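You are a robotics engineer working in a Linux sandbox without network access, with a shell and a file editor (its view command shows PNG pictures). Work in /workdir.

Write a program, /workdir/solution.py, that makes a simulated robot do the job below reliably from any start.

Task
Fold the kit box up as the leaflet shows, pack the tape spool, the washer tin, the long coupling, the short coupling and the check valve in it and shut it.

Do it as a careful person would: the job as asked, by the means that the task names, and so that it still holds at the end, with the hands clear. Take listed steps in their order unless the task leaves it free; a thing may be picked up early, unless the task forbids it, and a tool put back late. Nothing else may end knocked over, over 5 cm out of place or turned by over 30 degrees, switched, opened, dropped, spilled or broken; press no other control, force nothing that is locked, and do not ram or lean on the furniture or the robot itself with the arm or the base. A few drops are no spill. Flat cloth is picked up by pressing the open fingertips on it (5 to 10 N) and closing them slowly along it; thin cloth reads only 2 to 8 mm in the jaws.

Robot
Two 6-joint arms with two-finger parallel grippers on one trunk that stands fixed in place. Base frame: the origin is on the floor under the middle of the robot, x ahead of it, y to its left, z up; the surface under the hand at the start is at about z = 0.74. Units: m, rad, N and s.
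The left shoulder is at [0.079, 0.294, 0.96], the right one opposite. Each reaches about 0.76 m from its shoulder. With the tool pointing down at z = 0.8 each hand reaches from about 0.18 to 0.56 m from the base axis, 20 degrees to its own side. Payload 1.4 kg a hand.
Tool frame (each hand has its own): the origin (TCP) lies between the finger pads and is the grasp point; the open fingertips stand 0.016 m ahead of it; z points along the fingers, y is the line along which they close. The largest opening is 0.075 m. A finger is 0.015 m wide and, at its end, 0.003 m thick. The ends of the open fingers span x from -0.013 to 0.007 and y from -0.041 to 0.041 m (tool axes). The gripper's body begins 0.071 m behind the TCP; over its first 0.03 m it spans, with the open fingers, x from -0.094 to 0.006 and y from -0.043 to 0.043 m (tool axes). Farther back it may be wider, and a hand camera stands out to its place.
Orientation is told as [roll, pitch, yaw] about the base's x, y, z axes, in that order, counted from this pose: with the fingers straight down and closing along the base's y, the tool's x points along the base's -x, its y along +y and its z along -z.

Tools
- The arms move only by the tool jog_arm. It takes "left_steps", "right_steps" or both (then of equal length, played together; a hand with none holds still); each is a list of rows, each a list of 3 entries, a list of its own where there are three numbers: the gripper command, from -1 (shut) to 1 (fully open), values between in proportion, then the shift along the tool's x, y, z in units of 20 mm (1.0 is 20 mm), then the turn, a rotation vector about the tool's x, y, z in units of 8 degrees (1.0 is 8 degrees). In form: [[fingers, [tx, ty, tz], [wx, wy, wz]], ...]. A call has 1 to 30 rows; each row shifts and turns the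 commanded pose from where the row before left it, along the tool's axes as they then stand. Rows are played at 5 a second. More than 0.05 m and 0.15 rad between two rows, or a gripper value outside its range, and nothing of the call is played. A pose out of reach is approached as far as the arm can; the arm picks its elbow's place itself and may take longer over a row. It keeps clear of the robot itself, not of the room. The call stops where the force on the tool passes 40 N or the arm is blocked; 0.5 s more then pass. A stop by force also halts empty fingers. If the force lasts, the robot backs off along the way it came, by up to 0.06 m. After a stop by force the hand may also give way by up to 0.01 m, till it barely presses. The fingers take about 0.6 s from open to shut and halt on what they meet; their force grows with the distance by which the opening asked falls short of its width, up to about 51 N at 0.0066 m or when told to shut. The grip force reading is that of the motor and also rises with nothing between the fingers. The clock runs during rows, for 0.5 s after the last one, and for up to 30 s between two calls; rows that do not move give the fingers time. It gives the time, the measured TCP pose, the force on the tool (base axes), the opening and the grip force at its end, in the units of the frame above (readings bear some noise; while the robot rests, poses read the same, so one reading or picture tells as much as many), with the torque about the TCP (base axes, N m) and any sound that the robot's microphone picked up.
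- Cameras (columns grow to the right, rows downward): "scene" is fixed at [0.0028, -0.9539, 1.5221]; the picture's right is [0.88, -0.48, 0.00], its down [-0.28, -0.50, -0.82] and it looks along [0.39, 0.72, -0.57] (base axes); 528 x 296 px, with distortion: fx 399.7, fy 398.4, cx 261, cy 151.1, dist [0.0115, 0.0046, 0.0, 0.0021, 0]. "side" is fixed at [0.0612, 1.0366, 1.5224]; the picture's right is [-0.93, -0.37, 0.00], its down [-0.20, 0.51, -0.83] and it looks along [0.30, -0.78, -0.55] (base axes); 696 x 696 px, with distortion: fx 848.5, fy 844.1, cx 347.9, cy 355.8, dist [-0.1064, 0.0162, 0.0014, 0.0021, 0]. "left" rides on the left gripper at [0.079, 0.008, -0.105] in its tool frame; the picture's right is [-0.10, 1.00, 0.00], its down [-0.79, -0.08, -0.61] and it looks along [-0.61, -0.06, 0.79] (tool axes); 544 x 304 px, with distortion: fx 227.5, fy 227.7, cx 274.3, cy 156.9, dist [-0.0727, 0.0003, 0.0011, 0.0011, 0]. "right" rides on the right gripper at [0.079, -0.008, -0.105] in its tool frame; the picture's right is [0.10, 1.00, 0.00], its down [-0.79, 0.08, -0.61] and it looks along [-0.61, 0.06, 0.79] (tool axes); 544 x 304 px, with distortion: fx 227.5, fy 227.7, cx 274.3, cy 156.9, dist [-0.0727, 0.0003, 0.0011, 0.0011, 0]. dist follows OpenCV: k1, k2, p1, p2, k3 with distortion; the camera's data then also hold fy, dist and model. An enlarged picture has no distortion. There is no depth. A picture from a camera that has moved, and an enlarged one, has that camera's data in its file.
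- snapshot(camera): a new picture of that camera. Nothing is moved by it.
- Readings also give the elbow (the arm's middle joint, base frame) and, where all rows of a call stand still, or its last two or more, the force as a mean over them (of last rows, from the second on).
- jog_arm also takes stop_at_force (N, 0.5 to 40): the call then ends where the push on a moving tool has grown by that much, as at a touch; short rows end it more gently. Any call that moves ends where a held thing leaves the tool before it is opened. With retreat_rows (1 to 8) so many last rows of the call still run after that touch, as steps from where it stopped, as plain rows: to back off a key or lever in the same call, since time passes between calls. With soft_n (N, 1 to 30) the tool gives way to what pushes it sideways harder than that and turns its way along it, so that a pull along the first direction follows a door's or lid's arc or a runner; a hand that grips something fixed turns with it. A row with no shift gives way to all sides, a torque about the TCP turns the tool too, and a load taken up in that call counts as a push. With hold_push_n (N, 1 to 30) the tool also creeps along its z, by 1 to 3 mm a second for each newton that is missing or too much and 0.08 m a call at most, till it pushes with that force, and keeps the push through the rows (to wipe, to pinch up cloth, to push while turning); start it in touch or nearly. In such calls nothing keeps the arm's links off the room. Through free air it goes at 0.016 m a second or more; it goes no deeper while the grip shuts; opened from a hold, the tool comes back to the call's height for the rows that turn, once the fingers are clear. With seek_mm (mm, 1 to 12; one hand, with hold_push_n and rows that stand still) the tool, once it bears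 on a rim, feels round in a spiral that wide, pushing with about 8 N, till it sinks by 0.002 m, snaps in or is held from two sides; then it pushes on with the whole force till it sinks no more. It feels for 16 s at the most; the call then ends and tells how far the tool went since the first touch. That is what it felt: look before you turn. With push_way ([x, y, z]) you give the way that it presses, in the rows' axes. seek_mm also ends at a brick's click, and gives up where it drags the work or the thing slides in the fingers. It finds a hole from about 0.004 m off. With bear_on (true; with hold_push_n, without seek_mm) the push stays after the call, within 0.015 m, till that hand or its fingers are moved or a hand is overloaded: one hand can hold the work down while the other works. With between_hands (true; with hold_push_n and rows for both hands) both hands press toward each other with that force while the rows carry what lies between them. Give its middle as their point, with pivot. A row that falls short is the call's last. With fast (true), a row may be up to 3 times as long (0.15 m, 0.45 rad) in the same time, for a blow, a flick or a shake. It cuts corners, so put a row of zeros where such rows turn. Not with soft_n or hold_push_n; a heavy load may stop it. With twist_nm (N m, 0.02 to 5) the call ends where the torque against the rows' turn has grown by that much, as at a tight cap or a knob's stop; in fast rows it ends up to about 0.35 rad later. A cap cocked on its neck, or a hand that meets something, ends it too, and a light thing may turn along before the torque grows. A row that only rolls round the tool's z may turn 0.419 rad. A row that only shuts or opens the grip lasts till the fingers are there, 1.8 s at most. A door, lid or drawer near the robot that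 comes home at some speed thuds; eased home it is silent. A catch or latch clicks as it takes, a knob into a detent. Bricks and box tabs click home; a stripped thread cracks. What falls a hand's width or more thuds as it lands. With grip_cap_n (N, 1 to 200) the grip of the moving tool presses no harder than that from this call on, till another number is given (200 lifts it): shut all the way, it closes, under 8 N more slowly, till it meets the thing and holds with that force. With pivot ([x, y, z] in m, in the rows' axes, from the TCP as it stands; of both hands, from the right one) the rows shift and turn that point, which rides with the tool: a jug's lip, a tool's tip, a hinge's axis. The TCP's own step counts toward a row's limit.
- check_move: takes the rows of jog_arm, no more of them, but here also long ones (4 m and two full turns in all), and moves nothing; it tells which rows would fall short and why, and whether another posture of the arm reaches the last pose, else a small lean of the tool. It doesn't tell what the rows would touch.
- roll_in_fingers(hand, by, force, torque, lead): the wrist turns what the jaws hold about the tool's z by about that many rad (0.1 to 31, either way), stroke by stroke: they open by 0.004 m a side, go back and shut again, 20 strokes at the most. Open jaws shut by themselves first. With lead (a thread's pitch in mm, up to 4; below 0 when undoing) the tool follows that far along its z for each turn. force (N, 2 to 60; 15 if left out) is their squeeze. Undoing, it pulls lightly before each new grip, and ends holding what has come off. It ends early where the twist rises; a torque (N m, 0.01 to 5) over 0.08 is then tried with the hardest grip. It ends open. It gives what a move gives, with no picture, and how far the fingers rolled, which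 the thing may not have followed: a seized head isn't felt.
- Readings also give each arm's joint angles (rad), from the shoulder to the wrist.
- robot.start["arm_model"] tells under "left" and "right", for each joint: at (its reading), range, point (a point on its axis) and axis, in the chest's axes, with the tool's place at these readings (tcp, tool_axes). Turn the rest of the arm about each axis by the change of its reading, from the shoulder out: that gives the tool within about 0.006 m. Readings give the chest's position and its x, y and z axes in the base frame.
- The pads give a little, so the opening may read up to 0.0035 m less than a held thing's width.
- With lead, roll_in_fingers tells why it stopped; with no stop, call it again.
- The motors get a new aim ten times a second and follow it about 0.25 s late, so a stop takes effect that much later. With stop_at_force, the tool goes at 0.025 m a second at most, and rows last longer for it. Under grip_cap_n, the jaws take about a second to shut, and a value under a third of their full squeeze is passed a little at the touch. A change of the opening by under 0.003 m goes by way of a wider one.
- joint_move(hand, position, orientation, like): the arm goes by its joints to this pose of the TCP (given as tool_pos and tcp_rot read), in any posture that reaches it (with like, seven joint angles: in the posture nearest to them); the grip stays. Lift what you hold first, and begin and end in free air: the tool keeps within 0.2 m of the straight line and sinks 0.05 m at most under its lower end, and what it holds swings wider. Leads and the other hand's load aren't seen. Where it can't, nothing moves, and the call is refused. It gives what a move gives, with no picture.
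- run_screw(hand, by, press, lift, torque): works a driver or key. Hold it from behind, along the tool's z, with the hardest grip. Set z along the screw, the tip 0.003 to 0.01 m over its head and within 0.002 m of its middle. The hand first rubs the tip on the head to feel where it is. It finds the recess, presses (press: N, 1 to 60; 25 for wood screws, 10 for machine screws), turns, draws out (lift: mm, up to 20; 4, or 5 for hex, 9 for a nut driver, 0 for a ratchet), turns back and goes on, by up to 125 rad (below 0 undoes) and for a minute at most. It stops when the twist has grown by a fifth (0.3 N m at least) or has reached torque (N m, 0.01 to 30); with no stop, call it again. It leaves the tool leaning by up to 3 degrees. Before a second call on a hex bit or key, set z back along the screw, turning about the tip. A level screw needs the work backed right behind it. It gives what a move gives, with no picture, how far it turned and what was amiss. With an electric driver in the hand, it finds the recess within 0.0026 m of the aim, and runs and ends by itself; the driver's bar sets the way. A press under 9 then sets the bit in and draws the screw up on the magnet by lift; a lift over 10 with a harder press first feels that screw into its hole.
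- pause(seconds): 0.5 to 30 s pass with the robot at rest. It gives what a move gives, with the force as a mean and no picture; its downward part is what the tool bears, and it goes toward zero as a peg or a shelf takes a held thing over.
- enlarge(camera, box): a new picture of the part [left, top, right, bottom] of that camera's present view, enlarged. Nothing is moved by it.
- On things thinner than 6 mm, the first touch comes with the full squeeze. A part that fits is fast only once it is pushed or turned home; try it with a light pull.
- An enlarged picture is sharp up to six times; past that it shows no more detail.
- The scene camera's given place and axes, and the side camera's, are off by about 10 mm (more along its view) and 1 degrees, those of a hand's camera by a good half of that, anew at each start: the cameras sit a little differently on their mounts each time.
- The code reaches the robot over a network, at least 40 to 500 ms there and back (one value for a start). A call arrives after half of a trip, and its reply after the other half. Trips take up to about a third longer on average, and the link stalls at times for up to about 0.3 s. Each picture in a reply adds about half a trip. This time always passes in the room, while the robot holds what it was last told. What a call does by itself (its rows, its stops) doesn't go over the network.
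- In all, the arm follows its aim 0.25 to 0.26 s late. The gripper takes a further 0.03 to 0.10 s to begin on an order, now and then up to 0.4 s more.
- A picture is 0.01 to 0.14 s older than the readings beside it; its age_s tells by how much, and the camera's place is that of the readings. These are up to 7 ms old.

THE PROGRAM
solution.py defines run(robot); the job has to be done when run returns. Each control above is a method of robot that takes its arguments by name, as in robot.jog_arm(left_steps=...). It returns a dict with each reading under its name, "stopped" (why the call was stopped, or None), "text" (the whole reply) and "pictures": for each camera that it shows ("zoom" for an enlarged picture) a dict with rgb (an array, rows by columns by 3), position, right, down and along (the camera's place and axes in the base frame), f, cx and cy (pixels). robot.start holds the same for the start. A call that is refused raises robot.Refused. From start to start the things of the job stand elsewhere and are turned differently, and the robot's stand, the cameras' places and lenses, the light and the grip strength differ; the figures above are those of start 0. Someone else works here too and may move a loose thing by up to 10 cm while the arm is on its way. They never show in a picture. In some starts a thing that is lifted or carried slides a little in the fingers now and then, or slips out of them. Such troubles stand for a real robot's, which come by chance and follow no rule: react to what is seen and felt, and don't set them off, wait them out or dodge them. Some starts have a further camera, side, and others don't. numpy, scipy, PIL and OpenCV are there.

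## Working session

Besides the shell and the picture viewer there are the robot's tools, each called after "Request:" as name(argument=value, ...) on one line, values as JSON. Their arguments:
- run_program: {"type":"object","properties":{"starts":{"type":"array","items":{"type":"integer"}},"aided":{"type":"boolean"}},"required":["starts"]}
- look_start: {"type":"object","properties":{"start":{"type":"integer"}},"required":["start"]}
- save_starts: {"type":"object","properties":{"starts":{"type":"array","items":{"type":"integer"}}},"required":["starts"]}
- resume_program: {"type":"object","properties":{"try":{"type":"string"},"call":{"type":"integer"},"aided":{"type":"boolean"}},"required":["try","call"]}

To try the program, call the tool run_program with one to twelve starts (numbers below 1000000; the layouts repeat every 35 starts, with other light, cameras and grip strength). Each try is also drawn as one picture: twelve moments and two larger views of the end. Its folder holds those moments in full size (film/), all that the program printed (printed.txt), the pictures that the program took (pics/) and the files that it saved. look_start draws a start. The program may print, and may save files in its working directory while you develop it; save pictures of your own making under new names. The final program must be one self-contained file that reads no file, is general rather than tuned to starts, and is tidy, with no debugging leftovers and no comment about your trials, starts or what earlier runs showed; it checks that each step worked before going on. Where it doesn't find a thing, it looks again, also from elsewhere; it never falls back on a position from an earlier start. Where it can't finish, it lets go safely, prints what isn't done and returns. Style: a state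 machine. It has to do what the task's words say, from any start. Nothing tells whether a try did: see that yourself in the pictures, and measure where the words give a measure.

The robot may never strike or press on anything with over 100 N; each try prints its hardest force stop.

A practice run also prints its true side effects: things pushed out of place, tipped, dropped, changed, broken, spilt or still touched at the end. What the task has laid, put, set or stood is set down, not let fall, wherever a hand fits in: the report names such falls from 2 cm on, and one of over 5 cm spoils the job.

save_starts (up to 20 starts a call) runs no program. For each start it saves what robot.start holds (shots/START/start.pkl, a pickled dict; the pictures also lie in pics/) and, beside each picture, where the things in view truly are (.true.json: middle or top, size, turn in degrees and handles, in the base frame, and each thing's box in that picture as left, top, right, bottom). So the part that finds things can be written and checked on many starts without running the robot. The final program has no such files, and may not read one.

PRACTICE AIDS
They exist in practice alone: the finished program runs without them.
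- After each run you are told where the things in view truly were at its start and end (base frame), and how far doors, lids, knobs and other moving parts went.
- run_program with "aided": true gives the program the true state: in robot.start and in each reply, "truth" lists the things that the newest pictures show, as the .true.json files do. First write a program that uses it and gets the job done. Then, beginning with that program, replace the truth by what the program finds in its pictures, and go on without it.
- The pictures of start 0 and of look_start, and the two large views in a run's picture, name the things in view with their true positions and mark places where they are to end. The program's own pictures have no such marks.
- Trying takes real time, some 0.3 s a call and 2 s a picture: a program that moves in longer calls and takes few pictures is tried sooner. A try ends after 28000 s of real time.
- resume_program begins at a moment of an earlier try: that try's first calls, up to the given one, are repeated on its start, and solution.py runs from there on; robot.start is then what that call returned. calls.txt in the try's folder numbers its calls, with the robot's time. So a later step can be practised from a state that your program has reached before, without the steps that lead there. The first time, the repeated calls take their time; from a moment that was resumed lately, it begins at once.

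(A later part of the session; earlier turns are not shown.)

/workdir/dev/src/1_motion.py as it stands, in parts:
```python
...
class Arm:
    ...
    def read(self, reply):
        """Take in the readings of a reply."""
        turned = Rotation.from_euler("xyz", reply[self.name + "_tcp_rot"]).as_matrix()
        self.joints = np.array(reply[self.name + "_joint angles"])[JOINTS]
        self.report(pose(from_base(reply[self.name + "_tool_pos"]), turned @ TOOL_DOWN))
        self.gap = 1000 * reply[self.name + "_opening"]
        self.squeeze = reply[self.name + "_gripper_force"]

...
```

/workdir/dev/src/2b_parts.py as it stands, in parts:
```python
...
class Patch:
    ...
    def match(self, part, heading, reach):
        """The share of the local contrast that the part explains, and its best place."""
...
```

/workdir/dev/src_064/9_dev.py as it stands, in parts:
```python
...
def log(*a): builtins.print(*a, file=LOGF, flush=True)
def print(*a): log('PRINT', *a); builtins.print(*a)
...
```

```bash
cd /workdir; cat dev/src/2b_parts.py; cat dev/off.py dev/lg.py dev/p.py dev/build.py; ls runs | tail -30; nproc; free -g
```

```text
# ---------------------------------------------------------------- the parts

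WHITE, GREY, DARK = [(level,) * 3 for level in (0.96, 0.4, 0.26)]
BLUE, DEEP_BLUE, PALE_BLUE = (0.3, 0.45, 0.67), (0.13, 0.22, 0.35), (0.44, 0.55, 0.69)
BRASS, DULL_BRASS, BORE = (0.68, 0.55, 0.33), (0.28, 0.23, 0.13), (0.16, 0.12, 0.06)


class Part:
    """A round part to be packed, and where it was last seen.

    Its shape is a stack of (radius, bottom, top, colour of the side, colour of the end).
    """

    def __init__(self, name, shape, grip_height, slot, least_match):
        self.name, self.shape, self.slot, self.least_match = name, shape, slot, least_match
        self.radius, self.length = shape[0][0], shape[-1][2]
        self.upright_grip_height = grip_height
        self.place = None
        self.heading = None         # of its axis, if it lies on its side
        self.packed = False
        self.tries = 0

    @property
    def height(self):
        return self.length if self.heading is None else 2 * self.radius

    @property
    def extent(self):
        return self.radius if self.heading is None else np.hypot(self.radius, self.length / 2)

    @property
    def grip_height(self):
        return self.upright_grip_height if self.heading is None else 3


def list_parts():
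    def coupling(length):
        return [(15.3, 0, 13, DULL_BRASS, BRASS), (9, 13, length, BRASS, BRASS),
                (6, length, length, BORE, BORE)]

    return [Part("tape spool", [(25, 0, 17, DEEP_BLUE, BLUE), (21.5, 17, 17, WHITE, WHITE),
                                (10.6, 17, 17, DARK, DARK)], 3, (-42, -20), 0.55),
            Part("washer tin", [(21, 0, 20, GREY, WHITE)], 4, (40, -22), 0.6),
            Part("check valve", [(10, 0, 24, GREY, WHITE), (5.8, 24, 24, PALE_BLUE, PALE_BLUE)],
                 6, (-46, 36), 0.3),
            Part("short coupling", coupling(29), 2, (45, 34), 0.5),
            Part("long coupling", coupling(43), 2, (-2, 30), 0.5)]


def disc(size):
    return cv2.getStructuringElement(cv2.MORPH_ELLIPSE, (size, size))


def tones(rgb):
    """Brightness and warmth, on a scale that the strength of the light only shifts."""
    return np.log(np.float32(rgb) + 15) @ np.float32([[0.35, 1], [0.35, 0], [0, -1]])


class Patch:
    """What a picture shows around a spot, square to the line of sight and at a fixed scale."""

    PITCH, SIZE = 1.25, 121

    def __init__(self, picture, spot):
        self.eye, self.middle = picture.camera[:3, 3], np.r_[spot[:2], 15]
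        self.distance = np.linalg.norm(self.middle - self.eye)
        ahead = (self.middle - self.eye) / self.distance
        across = np.cross(picture.camera[:3, 1], ahead)
        across /= np.linalg.norm(across)
        self.axes = np.array([across, np.cross(ahead, across), ahead])
        offsets = self.PITCH * (np.mgrid[:self.SIZE, :self.SIZE].T - self.SIZE // 2)
        pixels = picture.project(self.middle + offsets @ self.axes[:2]).astype(np.float32)
        valid, card = (cv2.remap(mask.view(np.uint8), pixels, None, cv2.INTER_NEAREST)
                       for mask in (picture.valid, picture.cardness > 0))
        self.in_view = valid[45:-45, 45:-45].mean() > 0.8
        if self.in_view:
            inner = np.s_[25:-25, 25:-25]
            if card[inner].sum() < 0.5 * valid[inner].sum():    # on the table: leave the card out
                sheet = cv2.dilate(cv2.erode(card | 1 - valid, disc(39)), disc(47))
                valid[(sheet & cv2.dilate(card, disc(5))) > 0] = 0
            self.valid = np.float32(valid)
            rgb = cv2.remap(picture.rgb, pixels, None, cv2.INTER_LINEAR)
            ground = np.median(np.vstack([rgb[inner][valid[inner] > 0], rgb[0, :1]]), axis=0)
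            self.level, self.ground = ground[2], tones(ground)
            self.excess = (tones(rgb) - self.ground) * self.valid[..., None]

    def render(self, part, heading, white):
        """Tones and cover of the part as it would look in the middle of the patch."""
        turned = np.eye(3) if heading is None else spin(UP, heading) @ spin((0, 1, 0), 90)
        faces_us = turned[:, 2] @ self.axes[2] < 0
        circle = np.c_[np.transpose(cos_sin(np.arange(0, 360, 15))), np.zeros(24)]
        canvas = np.zeros((219, 219, 3), np.float32)
        for radius, bottom, top, side, end in part.shape[::1 if faces_us else -1]:
            rims = [radius * circle + UP * (z - part.length / 2) for z in (bottom, top)]
            for points, colour in ((np.vstack(rims), side), (rims[int(faces_us)], end)):
                seen = points @ turned.T @ self.axes.T
                pixels = 109 + 3 * seen[:, :2] / self.PITCH / (1 + seen[:, 2:] / self.distance)
                cv2.fillConvexPoly(canvas, cv2.convexHull(np.int32(pixels.round())), 
                                   (*(tones(np.minimum(white * np.array(colour), 255)) - self.ground).tolist(), 1))
        brightness, warmth, cover = cv2.split(cv2.resize(canvas, (73, 73), interpolation=cv2.INTER_AREA))
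        pixel = self.distance / Picture.FOCAL / self.PITCH
        return cv2.merge([cv2.GaussianBlur(brightness, (0, 0), 0.8 * pixel),
                          cv2.GaussianBlur(warmth, (0, 0), 1.4 * pixel)]), cover

    def match(self, part, heading, reach):
        """The share of the local contrast that the part explains, and its best place."""
        def total(image, kernel):
            return cv2.matchTemplate(image, kernel, cv2.TM_CCORR)

        def explained(white):
            looks, cover = self.render(part, heading, white)
            around = cv2.dilate(np.float32(cover > 0.3), disc(15))
            gain = 2 * total(self.excess, looks) - total(self.valid, (looks ** 2).sum(axis=2))
            return gain / total((self.excess ** 2).sum(axis=2) + 0.001, around)

        share = np.maximum(explained(1.35 * self.level), explained(2 * self.level))
        shifts = self.PITCH * (np.mgrid[:len(share), :len(share)].T - len(share) // 2)
        share[np.linalg.norm(shifts, axis=2) > reach] = -1
        weights = np.maximum(share - share.max() + 0.05, 0)[..., None]
        sight = self.middle + (shifts * weights).sum(axis=(0, 1)) / weights.sum() @ self.axes[:2] - self.eye
        height = part.length / 2 if heading is None else part.radius
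        return share.max(), (self.eye + sight * (height - self.eye[2]) / sight[2])[:2]


def odd_spots(picture):
    """Places on the table where something small stands out from its surroundings."""
    cell = 3
    xs, ys = np.arange(150, 830, cell), np.arange(-660, 660, cell)
    valid = picture.overhead(picture.valid, xs, ys, 15) > 0.99
    rgb = picture.overhead(picture.rgb, xs, ys, 15).clip(0, 255)
    rgb[~valid] = np.median(picture.rgb[picture.valid], axis=0)
    contrast = np.linalg.norm(tones(rgb) - tones(cv2.medianBlur(rgb.astype(np.uint8), 35)), axis=2)
    contrast = cv2.GaussianBlur(np.minimum(contrast, 0.6), (0, 0), 3.5)
    peaks = (contrast == cv2.dilate(contrast, np.ones((9, 9), np.uint8))) & (contrast > 0.06)
    return [np.array([xs[row], ys[column]]) for row, column in np.argwhere(peaks)]


def find_parts(pictures, parts, headings=(None,), taken=()):
    """Sightings {part: (place, heading)} that hold up in all pictures that show the place."""
    def near(first, second, distance):
        return np.linalg.norm(first - second) < distance

    guesses = []
    for picture in pictures:
        for patch in (Patch(picture, spot) for spot in odd_spots(picture)):
            if patch.in_view and patch.distance < 650:
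                guesses += [(*patch.match(part, heading, 30), part, heading)
                            for part in parts for heading in headings]
    checked = []
    for score, place, part, heading in sorted(guesses, key=lambda guess: -guess[0]):
        if score > 0.3 and not any(part is old[2] and near(place, old[1], 15) for old in checked):
            patches = [patch for patch in (Patch(picture, place) for picture in pictures) if patch.in_view]
            if patches:
                scores, places = map(np.array, zip(*(patch.match(part, heading, 8) for patch in patches)))
                weights = np.array([patch.distance ** -3 for patch in patches])
                checked.append((np.average(scores.clip(0), weights=weights) - 0.06 * (heading is not None),
                                np.average(places, 0, weights * scores.clip(0.01)), part, heading))
    found, taken = {}, list(taken)
    for score, place, part, heading in sorted(checked, key=lambda guess: -guess[0]):
        if (score > part.least_match and part not in found and abs(place[1]) < 625
                and not any(near(place, other, 20) for other in taken)):
            log('  found', part.name, round(score, 2), place.round(), heading)
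            found[part] = place, heading
            taken.append(place)
    return found


def find_table_edge(pictures):
    """The x of the table's near edge: the line along y at which the pictures change most."""
    xs, ys = np.arange(170, 350, 2), np.arange(-450, 450, 4)
    strength, seen = np.zeros(len(xs) - 4), np.zeros(len(xs) - 4)
    for picture in pictures:
        bare = picture.overhead(picture.valid & (picture.cardness < 0), xs, ys, 0) > 0.99
        bare = cv2.erode(bare.astype(np.uint8), np.ones((9, 5), np.uint8))[2:-2]
        tones = np.log(picture.overhead(picture.rgb, xs, ys, 0) + 10) @ [[0, -2], [1, 4], [0, -2]]
        change = np.clip(tones[4:] - tones[:-4], -0.15, 0.15) * bare[..., None]
        strength += np.linalg.norm(change.sum(axis=1), axis=1)
        seen += bare.sum(axis=1)
    strength /= seen + 150
    log('  edge', xs[2 + strength.argmax()], round(strength.max(), 3))
    return xs[2 + strength.argmax()] if strength.max() > 0.04 else xs[0]


"""offline access to recorded runs, with the present sources"""
import os,sys,glob,pickle,json
sys.path.insert(0,'/workdir/dev')
from PIL import Image
from util import tile
os.makedirs('/tmp/off',exist_ok=True); os.chdir('/tmp/off'); STATE=None; STOP=None
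exec(''.join(open(f).read() for f in sorted(glob.glob('/workdir/dev/src/*.py'))))
os.chdir('/workdir'); np.set_printoptions(legacy='1.25')
class Run:
    def __init__(s,d):
        s.d=d=glob.glob(f'/workdir/runs/{d}')[0]; s.rec=loads(open(d+'/rec.pkl','rb').read()); s.pics=s.rec['pics']; s.calls=s.rec['calls']; s.job=s.rec['job']
        f=[x for x in sorted(glob.glob(d+'/pics/*.png'),key=lambda x:int(x.split('/')[-1].split('_')[0])) if '/000_' not in x and ('left' in x.split('/')[-1] or 'right' in x.split('/')[-1])]
        s.files=f[len(f)-len(s.pics):]
    def hand(s,i): return s.files[i].split('_')[-1][:-4]
    def rgb(s,i): return np.array(Image.open(s.files[i]).convert('RGB'))
    def picture(s,i,camera=None):
        p=s.pics[i]; r=Picture(dict(p['raw'],rgb=s.rgb(i)),p['camera'],p['blockers']); REC['pics'].clear()
        if camera is not None: r.camera=camera
        return r
def draw(p,box=None,camera=None):
    im=np.clip(p.rgb,0,255).astype(np.uint8); im[~p.valid]=im[~p.valid]//2+np.uint8([0,0,70])
    if box is not None:
        for T,(n,o) in zip(box.panel_poses(),PANELS): cv2.polylines(im,[np.int32(16*p.project(apply(T,o),camera))],True,(255,0,0),1,cv2.LINE_AA,4)
    return im
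def tips(R,ns,hands=None,box=None):
    """believed fingertip (box axes) against the wanted one"""
    for c in R.calls:
        if c['n'] in ns and c['name']=='jog_arm':
            fits=[f for f in R.rec['fits'] if R.calls[R.pics[f['pics'][-1]]['call']]['n']<=c['n']]
            b=box or (fits[-1]['box'] if fits else R.job.box); out=[]
            for a in R.job.driver.arms:
                if a.name+'_steps' in c['args'] and (hands is None or a.name in hands):
                    a=copy.copy(a); a.heading=c['arms'][a.name]['heading']; a.read(c['r']); W=a.true_pose(c['arms'][a.name]['wanted'])
                    w=b.local(apply(W,TIP)); out+=[a.name[0],w.round(),'err',(b.local(apply(a.tool,TIP))-w).round(1),'F',(c['arms'][a.name]['wrench'][:3]@b.transform[:3,:3]).round(1),'w',round(a.gap,1)]
            print(c['n'],c['by'][:9],*out)
"""lg.py run FROM [TO] [max]  condensed log"""
import sys,re,glob
a=sys.argv; t=open(glob.glob(f'/workdir/runs/{a[1]}')[0]+'/log.txt').read()
i=t.find(a[2]); j=t.find(a[3],i+1) if len(a)>3 and a[3]!='-' else -1
L=[]
for l in t[i:j].split('\n'):
    l=re.sub(r'(\d\.\d\d)\d+',r'\1',l.strip()); l=re.sub(r' +',' ',l)
    if l.startswith('=='): l='=='+l.split()[3]
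    if l.startswith('FIT'): l=re.sub(r' (\w+)=(-?\d+)\((-?\d+)\)',lambda m:m[0] if abs(int(m[2])-int(m[3]))>6 and m[1][0]!='E' or 3<int(m[3])<45 else '',l)
    if l.startswith('pinch'): l=re.sub(r'\((\d+), (\d+)\),?',r'\1/\2',l)
    l=re.sub(r'^\. (\d+) (\w{3})\w*',r'\1\2',l); L.append(l[:170])
print(' | '.join(L[:int(a[4]) if len(a)>4 else 60]))
import re
def sub(f,a,b,n=1):
    f='/workdir/dev/src/'+f; s=open(f).read(); assert s.count(a)==n,(f,a,s.count(a)); open(f,'w').write(s.replace(a,b))
M,V,P,J,S='1_motion.py','2_vision.py','2b_parts.py','3_job.py','4_states.py'
"""build.py [STOP_STATE|-] [run_dir_prefix call]  -> solution.py (dev build)"""
import sys,glob,base64
a=sys.argv[1:]; st=None
if len(a)>2:
    d=glob.glob(f'/workdir/runs/{a[1]}*')[0]; st=base64.b64encode(open(f'{d}/state_{a[2]}.pkl','rb').read()).decode(); print(d)
src=''.join(open(f).read() for f in sorted(glob.glob('/workdir/dev/src/*.py')))+f'\nSTATE={st!r}\nSTOP={a[0] if a else None!r}\n'
compile(src,'s','exec'); open('/workdir/solution.py','w').write(src)
060_start7
061_start10
061_start13
061_start17
061_start2
061_start7
061_start9
062_start10
062_start13
062_start17
062_start7
063_start10
064_start10
064_start13
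064_start17
064_start7
065_start10
066_start0
066_start1
066_start10
066_start17
066_start2
066_start3
066_start4
066_start5
066_start6
066_start7
066_start8
066_start9
067_start7
2
               total        used        free      shared  buff/cache   available
Mem:               3           0           3           0           0           3
Swap:              0           0           0
```

```bash
cd /workdir; for s in 0 5 6 17 2 8 9 10; do echo "--- $s"; python dev/lg.py 066_start$s '== FOLD_LID' '== CREASE_BACK' 34; done
```

```text
--- 0
==491 | 498pus Wn=62 | 499pus Wn=70 | raised ('wing', -1) (64.17, 33.40) | 500pus Wn=172 | pressed ('wing', -1) 169.70 27.48 | 501pus Wn=93 | 506pus Wf=87 | 507pus Wf=96 | raised ('wing', 1) (96.84, 20.53) | 508pus Wf=49 | 513pus flap=65 | 514pus flap=78 | raised flap (73.99, 31.70) | 515pus flap=104 | pressed flap 107.95 32.49 | 516pus flap=54 | FIT#35 0.97 391.8 -31.4 -1.6 (393 -32 -1) | ==521 | 531pus Wf=75 | 532pus Wf=96 | raised ('wing', 1) (95.90, 26.99) | 533pus Wf=52 | FIT#36 0.98 391.2 -32.3 -1.4 (392 -33 -1) | ==538 | 547pus Wf=81 | 548pus Wf=96 | raised ('wing', 1) (96.72, 26.65) | 549pus Wf=53 | FIT#37 0.97 390.2 -32.7 -1.3 (392 -33 -1) | ==554 | 562pus Wf=80 | 563pus Wf=97 | raised ('wing', 1) (97.84, 26.90)
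--- 5
==472 | 481pus Wn=58 | 482pus Wn=63 | raised ('wing', -1) (54.54, 34.34) | 483pus Wn=66 | raised ('wing', -1) (58.38, 33.91) | 484pus Wn=79 | raised ('wing', -1) (76.29, 33.03) | 485pus Wn=114 | pressed ('wing', -1) -129.17 1.02 | 486pus Wn=64 | 488pus Wf=37 | 489pus Wf=34 | 490pus Wf=42 | 493pus Wf=53 | raised ('wing', 1) (147.99, 25.36) | 500pus flap=63 | 501pus flap=74 | raised flap (65.30, 28.51) | 502pus flap=101 | pressed flap 107.27 28.58 | 503pus flap=52 | FIT#34 0.97 387.1 -35.6 0.1 (388 -36 0) | ==508 | 518pus Wn=85 | 519pus Wn=94 | raised ('wing', -1) (93.00, 31.91) | 520pus Wn=172 | pressed ('wing', -1) 168.60 30.74 | 521pus Wn=93 | 528pus Wf=75 | 529pus Wf=97 | raised ('wing', 1) (97.93, 31.51) | 530pus Wf=67
--- 6
==559 | 568pus Wn=62 | 569pus Wn=69 | raised ('wing', -1) (62.29, 32.75) | 570pus Wn=113 | pressed ('wing', -1) -149.91 2.32 | 571pus Wn=64 | 578pus Wf=70 | 579pus Wf=86 | raised ('wing', 1) (79.64, 28.07) | 580pus Wf=172 | pressed ('wing', 1) 171.79 29.66 | 581pus Wf=94 | 585pus flap=64 | 586pus flap=70 | raised flap (63.95, 32.89) | 587pus flap=101 | pressed flap 105.25 32.28 | 588pus flap=52 | FIT#46 0.96 390.4 -33.9 -0.4 (391 -33 0) | ==593 | 601pus Wn=87 | 602pus Wn=97 | raised ('wing', -1) (98.76, 32.56) | 603pus Wn=64 | FIT#47 0.98 390.3 -33.5 -0.4 (391 -33 0) | ==608 | 615pus Wn=86 | 616pus Wn=96 | raised ('wing', -1) (97.26, 33.55) | 617pus Wn=64 | FIT#48 0.96 390.2 -33.3 -0.5 (391 -33 0) | ==622 | 629pus Wn=87
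--- 17
==639 | 643car x=418 | 644car x=385 y=43 yaw=1 | FIT#53 0.94 382.8 41.5 0.6 (385 43 1) flap=25(26) Wn=31(31) | 658pus Wn=59 | 659pus Wn=75 | raised ('wing', -1) (71.75, 33.33) | 660pus Wn=172 | pressed ('wing', -1) 166.90 33.29 | 661pus Wn=93 | 665pus Wf=83 | 666pus Wf=98 | raised ('wing', 1) (97.01, 27.80) | 667pus Wf=66 | 670pus flap=68 | 671pus flap=81 | raised flap (81.91, 30.31) | 672pus flap=104 | pressed flap 110.93 32.76 | 673pus flap=53 | FIT#54 0.96 381.9 41.5 0.5 (384 43 0) | ==678 | 688pus Wf=88 | 689pus Wf=98 | raised ('wing', 1) (98.80, 26.68) | 690pus Wf=66 | FIT#55 0.96 381.8 41.6 0.5 (384 43 0) | ==695 | 705pus Wf=85 | 706pus Wf=98 | raised ('wing', 1) (97.77, 32.18) | 707pus Wf=66 | 708hol x=383 | FIT#56 0.96 381.2 42.0 0.4 (383 44 0)
--- 2
==610 | 620pus Wn=83 | 621pus Wn=95 | raised ('wing', -1) (91.11, 32.66) | 622pus Wn=172 | pressed ('wing', -1) 169.73 30.99 | 623pus Wn=92 | 625pus Wf=34 | 630pus Wf=71 | 631pus Wf=83 | raised ('wing', 1) (80.69, 29.22) | 632pus Wf=172 | pressed ('wing', 1) 172.36 34.05 | 633pus Wf=93 | 639pus flap=62 | 640pus flap=71 | raised flap (67.16, 32.40) | 641pus flap=100 | pressed flap 105.66 32.83 | 642pus flap=51 | FIT#49 0.95 382.3 -33.8 -3.2 (383 -33 -3) | ==647 | 
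--- 8
==666 | 675pus Wn=77 | 676pus Wn=86 | raised ('wing', -1) (80.12, 29.06) | 677pus Wn=172 | pressed ('wing', -1) 168.84 27.13 | 678pus Wn=92 | 680pus Wf=31 | 685pus Wf=64 | 686pus Wf=73 | raised ('wing', 1) (71.05, 35.22) | 687pus Wf=172 | pressed ('wing', 1) 171.92 34.47 | 688pus Wf=93 | 693pus flap=68 | 694pus flap=78 | raised flap (75.45, 33.14) | 695pus flap=106 | pressed flap 110.09 32.05 | 696pus flap=54 | FIT#52 0.96 388.5 -27.7 -3.7 (388 -27 -4) | ==701 | 
--- 9
==493 | 497car x=405 | 498car x=384 y=-40 yaw=0 | FIT#38 0.97 381.8 -39.6 -0.6 (384 -40 0) flap=25(25) Wn=26(28) | 511pus Wn=65 | 512pus Wn=71 | raised ('wing', -1) (62.54, 32.67) | 513pus Wn=114 | pressed ('wing', -1) -166.52 0.79 | 514pus Wn=65 | 521pus Wf=81 | 522pus Wf=89 | raised ('wing', 1) (86.75, 31.10) | 523pus Wf=172 | pressed ('wing', 1) 168.97 32.00 | 524pus Wf=94 | 531pus flap=64 | 532pus flap=77 | raised flap (70.89, 29.50) | 533pus flap=106 | pressed flap 110.59 30.18 | 534pus flap=55 | FIT#39 0.96 381.3 -39.1 -0.5 (384 -40 0) | ==539 | 549pus Wn=82 | 550pus Wn=95 | raised ('wing', -1) (94.55, 33.48) | 551pus Wn=172 | pressed ('wing', -1) 168.00 32.54 | 552pus Wn=94 | FIT#40 0.98 381.0 -38.3 -0.4 (383 -39 0) | ==557 | 
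--- 10
==487 | 495pus Wn=80 | 496pus Wn=93 | raised ('wing', -1) (96.07, 34.54) | 497pus Wn=65 | 499pus Wf=20 | raised ('wing', 1) (130.51, 35.47) | 509pus flap=70 | 510pus flap=79 | raised flap (76.02, 33.35) | 511pus flap=103 | pressed flap 105.68 34.74 | 512pus flap=53 | FIT#38 0.98 384.5 -38.5 0.1 (386 -37 0) Wf=15(20) | ==517 | 525pus Wn=81 | 526pus Wn=92 | raised ('wing', -1) (94.75, 33.51) | 527pus Wn=172 | pressed ('wing', -1) 169.64 35.04 | 528pus Wn=93 | 532pus Wf=77 | 533pus Wf=86 | raised ('wing', 1) (81.23, 32.21) | 534pus Wf=172 | pressed ('wing', 1) 168.38 32.17 | 535pus Wf=94 | FIT#39 0.96 384.6 -38.9 0.1 (386 -37 0) | ==540 | 
```

```bash
cd /workdir; for s in 0 5 6 17 2 8 9 10 4; do echo "--- $s"; python dev/lg.py 066_start$s '== FOLD_SIDES' '== FOLD_EARS' 60 | sed -E 's/ E[nf][FB]=-?[0-9]+//g; s/\(.side., (-?1)\)/\1/g' | cut -c1-900; done
```

```text
--- 0
==189 | 198pus Sf=76 | 199pus Sf=87 | raised 1 (83.86, 38.80) | 200pus Sf=147 | pressed 1 156.01 45.12 | 201pus Sf=79 | 205pus Sf=160 | pressed 1 166.00 48.75 | 206pus Sf=88 | 212pus Sf=160 | pressed 1 166.59 47.02 | 213pus Sf=92 | 218pus Sn=64 | 219pus Sn=76 | raised -1 (74.00, 42.77) | 220pus Sn=150 | pressed -1 152.85 42.21 | 221pus Sn=82 y=-115 | 227pus Sn=161 | pressed -1 161.96 44.90 | 228pus Sn=89 | FIT#11 0.98 389.7 -113.9 -1.3 (391 -115 -1) | ==233 | 
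--- 5
==184 | 194pus Sf=70 | 195pus Sf=84 | raised 1 (83.54, 41.72) | 196pus Sf=150 | pressed 1 156.45 50.16 | 197pus Sf=82 | 202pus Sf=161 | pressed 1 165.26 50.68 | 203pus Sf=90 | 208pus Sf=161 | pressed 1 165.49 49.32 | 209pus Sf=93 | 213pus Sn=61 | 214pus Sn=73 | raised -1 (69.18, 43.29) | 215pus Sn=149 | pressed -1 150.74 38.85 | 216pus Sn=82 | 221pus Sn=161 | pressed -1 160.96 48.45 | 222pus Sn=89 | FIT#12 0.98 392.4 -118.2 -1.1 (394 -119 -1) | ==227 | 
--- 6
==290 | 300pus Sf=68 | 301pus Sf=86 | raised 1 (85.36, 38.75) | 302pus Sf=149 | pressed 1 156.80 50.05 | 303pus Sf=82 | 306pus Sf=161 x=392 | pressed 1 166.25 49.21 | 307pus Sf=90 | 310pus Sf=161 | pressed 1 166.33 49.37 | 311pus Sf=93 | 317pus Sn=65 | 318pus Sn=80 | raised -1 (76.27, 40.94) | 319pus Sn=151 | pressed -1 152.51 41.46 | 320pus Sn=82 | 325pus Sn=161 | pressed -1 162.26 46.05 | 326pus Sn=90 | FIT#26 0.97 391.6 -121.3 -3.5 (392 -121 -3) | ==331 | 
--- 17
==326 | 336pus Sf=82 | 337pus Sf=93 | raised 1 (90.08, 33.71) | 338pus Sf=148 x=393 y=128 | pressed 1 158.39 49.70 | 339pus Sf=80 | 345pus Sf=160 | pressed 1 167.97 48.53 | 346pus Sf=88 | 351pus Sf=160 | pressed 1 168.72 45.28 | 352pus Sf=92 | 359pus Sn=56 | 360pus Sn=66 | raised -1 (60.75, 42.71) | 361pus Sn=68 | raised -1 (64.29, 42.37) | 362pus Sn=150 | pressed -1 153.48 38.71 | 363pus Sn=82 | 368pus Sn=161 | pressed -1 163.59 46.97 | 369pus Sn=88 | FIT#28 0.96 391.7 127.3 -0.5 (393 128 -1) | ==374 | 
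--- 2
==262 | 271pus Sf=78 | 272pus Sf=92 | raised 1 (89.39, 35.14) | 273pus Sf=144 x=391 y=-121 | pressed 1 158.53 41.79 | 274pus Sf=77 | 277pus Sf=152 | pressed 1 161.99 53.38 | 278pus Sf=86 | 281pus Sf=160 | pressed 1 168.62 50.47 | 282pus Sf=91 | 287pus Sn=64 | 288pus Sn=76 | raised -1 (67.32, 41.94) | 289pus Sn=150 | pressed -1 150.94 37.91 | 290pus Sn=80 | 293pus Sn=162 | pressed -1 161.80 45.77 | 294pus Sn=88 | FIT#20 0.97 390.4 -120.6 -3.3 (391 -121 -3) | ==299 | 
--- 8
==289 | 293dra x=393 y=-115 yaw=5 | FIT#23 0.97 394.0 -115.4 5.4 (393 -115 5) Sn=14(24) Sf=25(24) | 308pus Sf=70 | 309pus Sf=80 x=391 | raised 1 (80.61, 35.65) | 310pus Sf=146 | pressed 1 156.83 45.10 | 311pus Sf=78 | 317pus Sf=151 | pressed 1 161.74 47.28 | 318pus Sf=86 | 324pus Sf=160 y=-117 | pressed 1 169.00 42.04 | 325pus Sf=90 | 331pus Sn=84 | 332pus Sn=90 | raised -1 (79.32, 37.18) | 333pus Sn=151 | pressed -1 148.75 35.84 | 334pus Sn=82 | pressed -1 177.45 69.51 | FIT#24 0.98 391.2 -117.1 4.5 (390 -117 4) | ==345 | 354pus Sn=162 | pressed -1 160.75 45.82 | 355pus Sn=88 | 361pus Sn=162 | pressed -1 161.11 45.47 | 362pus Sn=92 | FIT#25 0.99 390.6 -117.0 4.5 (390 -117 4) | ==367 | 
--- 9
==211 | 221pus Sf=77 x=385 | 222pus Sf=89 | raised 1 (85.27, 39.44) | 223pus Sf=149 | pressed 1 154.65 49.88 | 224pus Sf=82 | 230pus Sf=161 | pressed 1 164.64 48.40 | 231pus Sf=90 | 236pus Sf=161 | pressed 1 164.77 47.70 | 237pus Sf=93 | 242pus Sn=71 | 243pus Sn=81 | raised -1 (80.12, 42.11) | 244pus Sn=150 | pressed -1 151.39 44.62 | 245pus Sn=82 | 249pus Sn=161 | pressed -1 160.88 39.26 | 250pus Sn=89 | FIT#16 0.97 382.4 -122.6 -3.8 (385 -124 -4) | ==255 | 
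--- 10
==162 | 172pus Sf=76 | 173pus Sf=90 | raised 1 (88.31, 37.46) | 174pus Sf=148 | pressed 1 155.72 50.18 | 175pus Sf=82 | 178pus Sf=161 | pressed 1 165.72 50.61 | 179pus Sf=90 | 182pus Sf=161 | pressed 1 166.18 46.96 | 183pus Sf=93 | 187pus Sn=64 | 188pus Sn=80 | raised -1 (76.53, 41.57) | 189pus Sn=150 | pressed -1 151.95 41.69 | 190pus Sn=83 | 196pus Sn=161 | pressed -1 161.69 44.63 | 197pus Sn=90 | FIT#11 0.97 396.8 -121.5 3.1 (398 -120 3) | ==202 | 
--- 4
```

```bash
cd /workdir; cat > dev/pin.py <<'E'
import re,glob,sys,numpy as np
rows=[]
for d in sorted(sum((glob.glob(f'/workdir/runs/{p}') for p in sys.argv[1:]),[])):
    t=open(d+'/log.txt').read().split('\n'); land=None; fit=None; mx=[]
    for l in t:
        m=re.match(r'\s+FIT#\d+ (\S+) (\S+) (\S+) (\S+) \((\S+) (\S+) (\S+)\)',l)
        if m: fit=float(m[2])-float(m[5])
        m=re.match(r'\s+table \[(.*)\]',l)
        if m: land=np.array(m[1].split(),float); mx=[]
        if l.startswith('    .'): mx+=[int(a) for a in re.findall(r'(?:Sn|Sf|Wn|Wf|flap)=(-?\d+)',l)]
        m=re.match(r'\s+pinch \((.*?), (.*?)\) (\w+) (.*)',l)
        if m:
            e=np.array([float(m[1]),float(m[2])]); k='flap' if e[1]>300 else ('S' if abs(e[1])<50 else 'W')+'nf'[e[0]>0]
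            out=land[1]-e[1] if k=='flap' else (land[0]-e[0])*np.sign(e[0])
            rows.append((k,round(out,1),land[2],m[3][0],max(mx,default=0),d.split('/')[-1].replace('_start','.'),round(fit or 0,1),' '.join(f'{a}/{b}' for a,b in eval(m[4]))))
for r in sorted(rows): print(*r)
E
python dev/pin.py '066*'
```

```text
Traceback (most recent call last):
  File "/workdir/dev/pin.py", line 13, in <module>
    e=np.array([float(m[1]),float(m[2])]); k='flap' if e[1]>300 else ('S' if abs(e[1])<50 else 'W')+'nf'[e[0]>0]
                                                                                                    ~~~~^^^^^^^^
TypeError: string indices must be integers, not 'numpy.bool'
```

```bash
cd /workdir; sed -i "s/'nf'\[e\[0\]>0\]/'nf'[int(e[0]>0)]/" dev/pin.py; python dev/pin.py '066*' | awk '{print}' | sed 's/066\.//'
```

```text
Sf -10.7 -4.4 T 60 7 -1.1 48/15 48/14 47/12 47/10 46/12 46/10 38/10
Sf -7.8 -0.7 T 0 4 -4.8 43/0 0/10 0/9 0/10 0/10 0/10 0/9
Sf -5.5 -0.8 T 0 4 -2.7 43/0 0/40 0/40 0/40 0/41 0/40 0/40
Sf -4.0 -3.7 T 44 17 -0.9 56/10 55/14 55/12 48/11 48/10 47/11 47/11
Sf -3.4 -3.0 T 56 8 1.5 51/14 51/15 48/14 47/13 47/13 46/13 46/14
Sf -3.0 -3.6 F 15 17 -1.9 58/13 58/11 56/12 47/0
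Sf -2.8 -0.5 T 0 4 -1.3 43/0 0/20 0/21 0/21 0/21 0/22 0/21
Sf -1.9 -0.6 F 0 4 -2.0 43/0 0/6 0/6 0/6 0/7 0/6 0/0
Sf -1.4 -3.2 T 50 17 -1.2 54/14 54/12 53/10 48/8 47/11 47/12 47/11
Sf -1.3 -3.3 T 60 17 -1.5 52/11 51/11 46/16 46/14 46/13 46/11 45/10
Sf -1.3 -1.3 T 0 4 -2.1 47/4 0/12 0/12 0/11 0/12 0/12 0/12
Sf -1.2 1.3 T 0 9 -4.8 43/0 0/14 0/14 0/14 0/14 0/14 0/14
Sf -1.1 -1.2 T 0 4 -2.4 43/0 0/38 0/38 0/38 0/39 0/38 0/38
Sf -1.0 -4.7 T 55 2 0.6 54/9 48/15 47/15 47/12 47/11 46/15 46/14
Sf -1.0 -1.5 T 40 8 1.0 54/13 53/14 53/13 48/12 48/12 47/15 47/14
Sf -0.7 -2.6 T 56 0 0.7 50/14 48/13 47/15 47/13 46/14 46/14 46/13
Sf -0.7 -0.3 T 46 9 -1.2 56/11 54/11 53/10 48/8 47/11 47/11 47/10
Sf -0.6 -3.3 T 41 4 -2.6 60/14 60/14 59/13 47/13 47/12 47/16 47/15
Sf -0.6 -0.3 F 22 9 -1.1 57/14 56/13 56/10 53/10 32/0
Sf -0.5 -3.8 T 40 2 0.5 58/14 57/12 57/10 49/7 48/17 47/16 47/16
Sf 0.3 -2.0 T 67 6 -0.4 44/8 44/13 44/13 43/14 43/15 43/13 42/14
Sf 0.3 -1.4 T 54 10 -0.2 54/12 48/13 48/16 47/14 47/13 46/14 46/15
Sf 0.4 -1.1 T 54 5 0.8 53/12 53/11 47/14 47/12 47/11 46/14 46/14
Sf 0.6 -0.7 T 40 5 -0.1 55/15 55/14 54/12 48/11 48/11 48/11 48/11
Sf 1.0 -1.7 T 40 0 -0.1 55/15 55/13 54/14 49/12 48/15 48/15 47/15
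Sf 1.3 -1.1 T 0 4 -2.5 45/0 0/19 0/19 0/19 0/19 0/18 0/19
Sf 1.5 0.0 T 56 9 -1.6 57/10 55/10 48/5 47/12 47/10 46/14 46/12
Sf 1.7 -1.3 F 0 4 -1.2 43/0 0/5 0/4 0/2
Sf 2.3 -2.4 T 40 7 -1.6 56/13 55/12 55/10 48/12 48/11 48/12 48/11
Sf 2.4 -0.7 T 40 6 1.1 52/13 51/13 50/8 48/13 47/12 47/15 47/16
Sf 2.5 -1.0 T 40 10 -0.7 56/14 56/14 55/13 48/15 48/14 48/14 47/14
Sf 3.6 -0.8 T 1 17 -2.0 44/1 0/12 0/12 0/13 0/12 0/12 0/12
Sf 4.1 -0.8 T 54 6 1.4 48/14 48/14 48/13 47/13 47/14 46/14 46/14
Sn 2.5 1.0 T 55 8 -2.1 57/13 52/11 48/13 47/13 47/14 46/13 46/12
Sn 4.1 1.0 T 62 4 -2.6 47/9 45/14 45/13 45/12 44/15 44/13 44/14
Sn 4.2 0.5 T 40 5 -1.4 55/13 55/13 55/10 48/8 47/11 47/11 47/10
Sn 4.3 -1.0 T 39 7 -4.1 52/11 52/10 49/11 48/10 48/10 47/15 47/14
Sn 4.4 -0.7 T 40 6 0.1 56/14 49/11 47/12 47/15 47/15 47/15 47/15
Sn 4.4 0.6 T 54 5 -1.0 53/10 48/15 48/14 47/13 47/12 47/10 46/15
Sn 4.5 -0.5 T 53 6 -0.2 54/13 48/14 48/15 47/13 47/14 46/15 46/13
Sn 4.7 -1.2 T 39 2 0.3 55/14 55/12 55/11 48/13 47/11 47/11 47/11
Sn 5.4 0.6 T 51 4 -2.5 52/15 48/14 48/13 48/14 47/13 47/14 47/13
Sn 5.5 1.2 T 40 8 -4.7 54/14 54/14 53/13 48/13 47/13 47/14 47/13
Sn 5.6 -0.6 T 39 0 -0.3 57/14 57/13 56/13 50/9 47/12 47/15 47/14
Sn 5.6 1.0 T 46 9 -2.9 53/16 52/12 51/13 48/13 48/12 48/10 47/12
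Sn 5.7 0.0 T 53 10 -1.7 53/13 48/14 48/13 48/13 47/14 46/15 46/13
Sn 6.0 0.9 F 20 9 -2.7 55/13 54/12 54/10 52/10 37/0
Sn 6.1 -1.1 F 18 1 0.7 54/10 54/10 49/11 48/10 9/0
Sn 6.2 -0.3 T 39 10 -2.9 51/15 51/14 51/13 48/15 47/13 47/15 47/14
Sn 6.3 -1.4 T 0 17 -6.2 44/3 0/6 0/6 0/6 0/5 0/5 0/5
Sn 6.7 1.0 T 58 9 -3.5 51/17 50/12 47/16 47/14 46/12 46/11 45/15
Sn 6.8 -0.6 T 53 0 -0.7 53/14 50/10 48/13 48/12 47/14 47/14 46/13
Sn 7.2 -1.4 T 52 2 -0.5 52/10 49/10 48/14 48/13 48/10 47/14 47/12
Sn 7.9 -0.0 F 0 4 -9.1 49/14 33/0
Sn 8.3 -3.9 T 38 4 -5.8 63/13 59/13 55/11 49/13 48/14 48/13 47/13
Sn 8.6 -1.8 T 39 17 -1.4 53/16 53/15 53/13 52/11 47/15 47/15 47/15
Sn 8.7 0.0 F 0 4 -9.2 48/15 14/3 1/4 0/1
Sn 8.9 -1.9 T 52 17 -2.2 51/13 51/12 51/10 48/15 47/13 47/11 47/11
Sn 18.1 -4.3 T 50 7 -2.7 52/10 44/10 44/10 43/11 43/10 43/10 43/10
Wf -6.8 -4.4 T 62 2 0.2 44/10 38/13 38/12 38/11 38/10 37/15 37/14
Wf -5.6 -2.9 T 117 9 -1.1 37/7 3/19 3/18 3/19 3/19 3/21 4/18
Wf -5.4 -5.5 T 75 2 0.6 37/10 34/11 34/11 34/15 33/13 33/11 32/16
Wf -4.9 -0.2 T 60 17 1.1 46/12 46/10 43/10 39/15 39/14 38/12 38/10
Wf -4.8 -5.4 T 61 8 1.6 40/9 39/15 39/13 39/14 38/14 38/14 38/12
Wf -4.1 -4.9 T 41 8 0.9 49/12 49/13 48/14 41/10 39/14 39/14 39/13
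Wf -4.0 -4.4 T 41 2 0.7 47/12 47/12 45/11 40/8 40/13 39/12 39/13
Wf -4.0 -1.6 T 67 9 -1.7 43/11 37/16 37/15 37/14 36/12 36/11 35/14
Wf -3.8 -5.2 T 55 2 -0.1 47/11 45/10 40/14 40/12 39/10 39/14 39/13
Wf -3.6 -4.0 T 63 5 -0.9 42/11 38/13 38/12 38/11 38/10 37/14 37/13
Wf -3.6 -3.8 T 41 6 0.6 48/15 48/13 43/9 40/13 40/13 39/16 39/16
Wf -3.5 -2.9 T 41 9 -1.1 48/14 47/13 47/11 40/13 39/12 39/12 39/10
Wf -3.2 -3.7 T 54 5 -0.2 45/11 40/14 40/13 40/12 39/11 39/14 39/12
Wf -2.8 -4.1 T 68 8 2.0 37/10 37/13 36/14 36/13 36/14 36/14 35/13
Wf -2.3 -4.2 T 49 8 0 46/13 46/13 41/14 40/14 40/12 39/13 39/13
Wf -2.3 -2.1 T 41 0 0 49/14 48/15 48/13 41/7 40/13 40/14 39/12
Wf -2.3 -1.0 T 55 10 -1.2 44/10 40/13 40/15 40/14 39/13 39/14 38/14
Wf -2.0 -5.1 T 70 6 0.3 37/9 36/14 36/12 36/14 35/15 35/14 35/15
Wf -2.0 -3.0 T 40 5 -0.3 49/10 48/10 46/9 41/11 40/12 39/12 39/11
Wf -1.7 -3.4 F 1 8 1.2 36/0 0/4 0/4 0/1
Wf -1.7 0.0 T 119 17 0.4 36/4 7/36 2/22 2/21 2/22 3/22 3/24
Wf -1.4 -2.9 T 117 5 -0.2 36/6 2/27 2/27 2/27 3/27 3/28 4/18
Wf -0.7 -3.0 T 55 9 -2.1 49/10 40/12 40/11 39/16 39/14 39/12 39/11
Wf -0.5 -2.5 T 69 0 -0.6 40/11 36/15 36/14 36/14 35/14 35/15 35/13
Wf -0.4 -2.1 T 77 0 0.4 37/5 33/15 33/14 33/13 33/13 32/13 32/14
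Wf -0.2 -4.2 T 57 6 0.4 44/10 40/13 40/15 40/14 39/14 38/15 38/13
Wf 0.3 -2.4 T 57 0 -0.2 42/9 40/15 40/13 40/14 39/14 38/15 38/13
Wf 0.3 -2.3 T 41 10 0.5 49/14 49/13 45/12 40/14 40/13 39/14 39/13
Wf 1.8 -0.0 T 77 17 0.4 39/10 34/14 34/13 33/12 33/15 32/12 32/10
Wf 2.0 0.3 T 42 17 1.2 48/10 48/15 48/13 47/10 40/12 40/12 39/10
Wf 2.1 -3.2 T 1 8 1.2 37/1 0/39 0/38 0/38 0/39 0/39 0/39
Wf 2.9 0.1 T 69 17 1.6 43/10 36/14 36/14 36/13 36/11 35/15 35/14
Wn 3.3 -1.9 T 40 10 -1.9 47/14 47/13 46/15 40/14 40/13 40/14 40/14
Wn 4.5 -0.9 F 23 17 -0.9 49/11 49/10 48/15 48/12 11/0
Wn 5.0 -0.7 T 64 17 -0.4 45/14 45/12 38/7 38/14 38/12 37/10 37/15
Wn 5.6 -1.2 T 46 9 -4.0 48/10 48/14 47/11 42/4 40/15 39/14 39/14
Wn 5.7 -0.7 T 50 17 -0.7 48/13 48/12 46/11 45/10 39/17 39/16 39/16
Wn 5.8 -1.8 T 69 10 -0.9 38/10 36/14 36/13 36/14 35/12 35/13 35/14
Wn 5.9 -1.9 T 57 10 -1.7 44/14 41/14 40/14 39/13 39/14 38/15 38/14
Wn 6.0 -1.9 T 116 10 -2.1 37/4 3/14 3/14 3/13 3/13 3/14 3/15
Wn 6.3 -1.4 F 23 9 -3.0 49/10 48/15 48/13 47/10 32/0
Wn 7.1 -2.6 T 59 0 -1.3 47/13 47/13 43/9 39/13 38/14 38/14 38/13
Wn 7.2 -2.7 T 43 0 -1.6 48/13 48/14 48/14 40/12 40/13 40/15 40/14
Wn 7.4 -2.2 T 56 5 -2.1 46/10 45/12 40/13 39/12 39/10 38/14 38/12
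Wn 7.4 -1.5 T 60 9 -3.1 46/12 45/11 43/11 38/16 38/16 38/15 38/13
Wn 7.5 -3.4 T 40 6 -0.7 50/13 50/14 49/13 40/6 40/14 40/14 40/14
Wn 7.7 -2.5 F 15 0 -1.5 49/14 49/13 49/13 31/0
Wn 7.9 -2.2 T 40 5 -2.2 48/15 48/14 48/12 40/11 40/12 39/16 39/16
Wn 8.5 -2.2 T 67 8 0.7 44/12 37/14 36/15 36/13 36/14 36/15 35/13
Wn 8.6 -4.0 T 68 2 -0.6 43/10 37/12 36/10 36/14 36/14 35/12 35/9
Wn 8.7 -3.2 T 57 6 -0.8 44/15 43/14 40/15 39/13 39/14 38/13 38/14
Wn 9.2 -4.0 T 40 2 -1.6 50/15 50/14 50/12 40/17 40/17 40/17 40/17
Wn 9.3 -2.0 T 56 8 0.3 48/14 45/13 40/13 39/13 39/14 39/14 38/12
Wn 9.6 -2.0 T 40 8 0.3 49/14 48/14 48/15 40/14 40/14 40/13 39/13
Wn 10.7 -3.9 T 115 2 -1.4 36/5 3/19 3/18 3/19 3/20 3/20 3/24
Wn 11.6 -3.9 T 56 2 -1.5 45/10 44/12 40/16 39/14 39/12 39/11 38/16
flap 3.2 -1.9 T 57 10 -0.1 49/13 40/10 39/12 39/14 39/13 38/14 38/15
flap 3.3 -1.8 T 40 10 0.3 50/15 49/14 49/14 40/8 40/15 40/14 40/14
flap 3.6 -2.8 T 41 5 -0.1 50/12 50/12 48/10 40/13 40/12 40/12 40/12
flap 3.6 -2.2 T 56 9 -2.2 46/16 45/10 40/13 39/11 39/10 38/15 38/13
flap 3.7 -1.0 T 41 17 1.0 49/14 49/14 48/11 44/8 40/13 40/12 40/12
flap 3.8 -3.6 T 41 8 2.1 49/13 48/14 48/14 41/8 40/14 40/13 40/12
flap 3.8 -2.3 T 40 9 -1.6 48/15 48/14 48/12 44/10 39/17 39/16 39/17
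flap 4.3 -4.7 T 41 2 -0.9 48/14 48/14 48/12 40/13 40/12 40/12 40/12
flap 4.7 -4.0 T 41 6 0.3 48/13 48/14 48/15 40/15 40/15 40/14 39/15
flap 4.8 -4.3 T 58 2 -0.5 40/13 40/12 40/11 39/15 39/14 38/12 38/10
flap 4.8 -4.1 T 58 6 -0.1 47/13 40/13 40/14 39/14 39/13 38/13 38/14
flap 4.8 -3.9 T 57 8 2.0 48/14 47/13 40/8 39/13 39/13 38/13 38/14
flap 5.0 -2.7 T 57 0 0.2 48/14 41/10 40/14 39/14 39/12 38/13 38/14
flap 5.2 -2.5 T 40 0 0.5 49/14 49/14 49/14 43/8 40/15 40/14 40/13
flap 5.4 -3.4 T 57 5 -0.2 46/12 45/12 40/11 39/15 39/13 39/13 38/10
flap 7.0 -1.2 T 57 17 0.6 46/13 46/11 43/9 39/12 39/10 38/14 38/12
```

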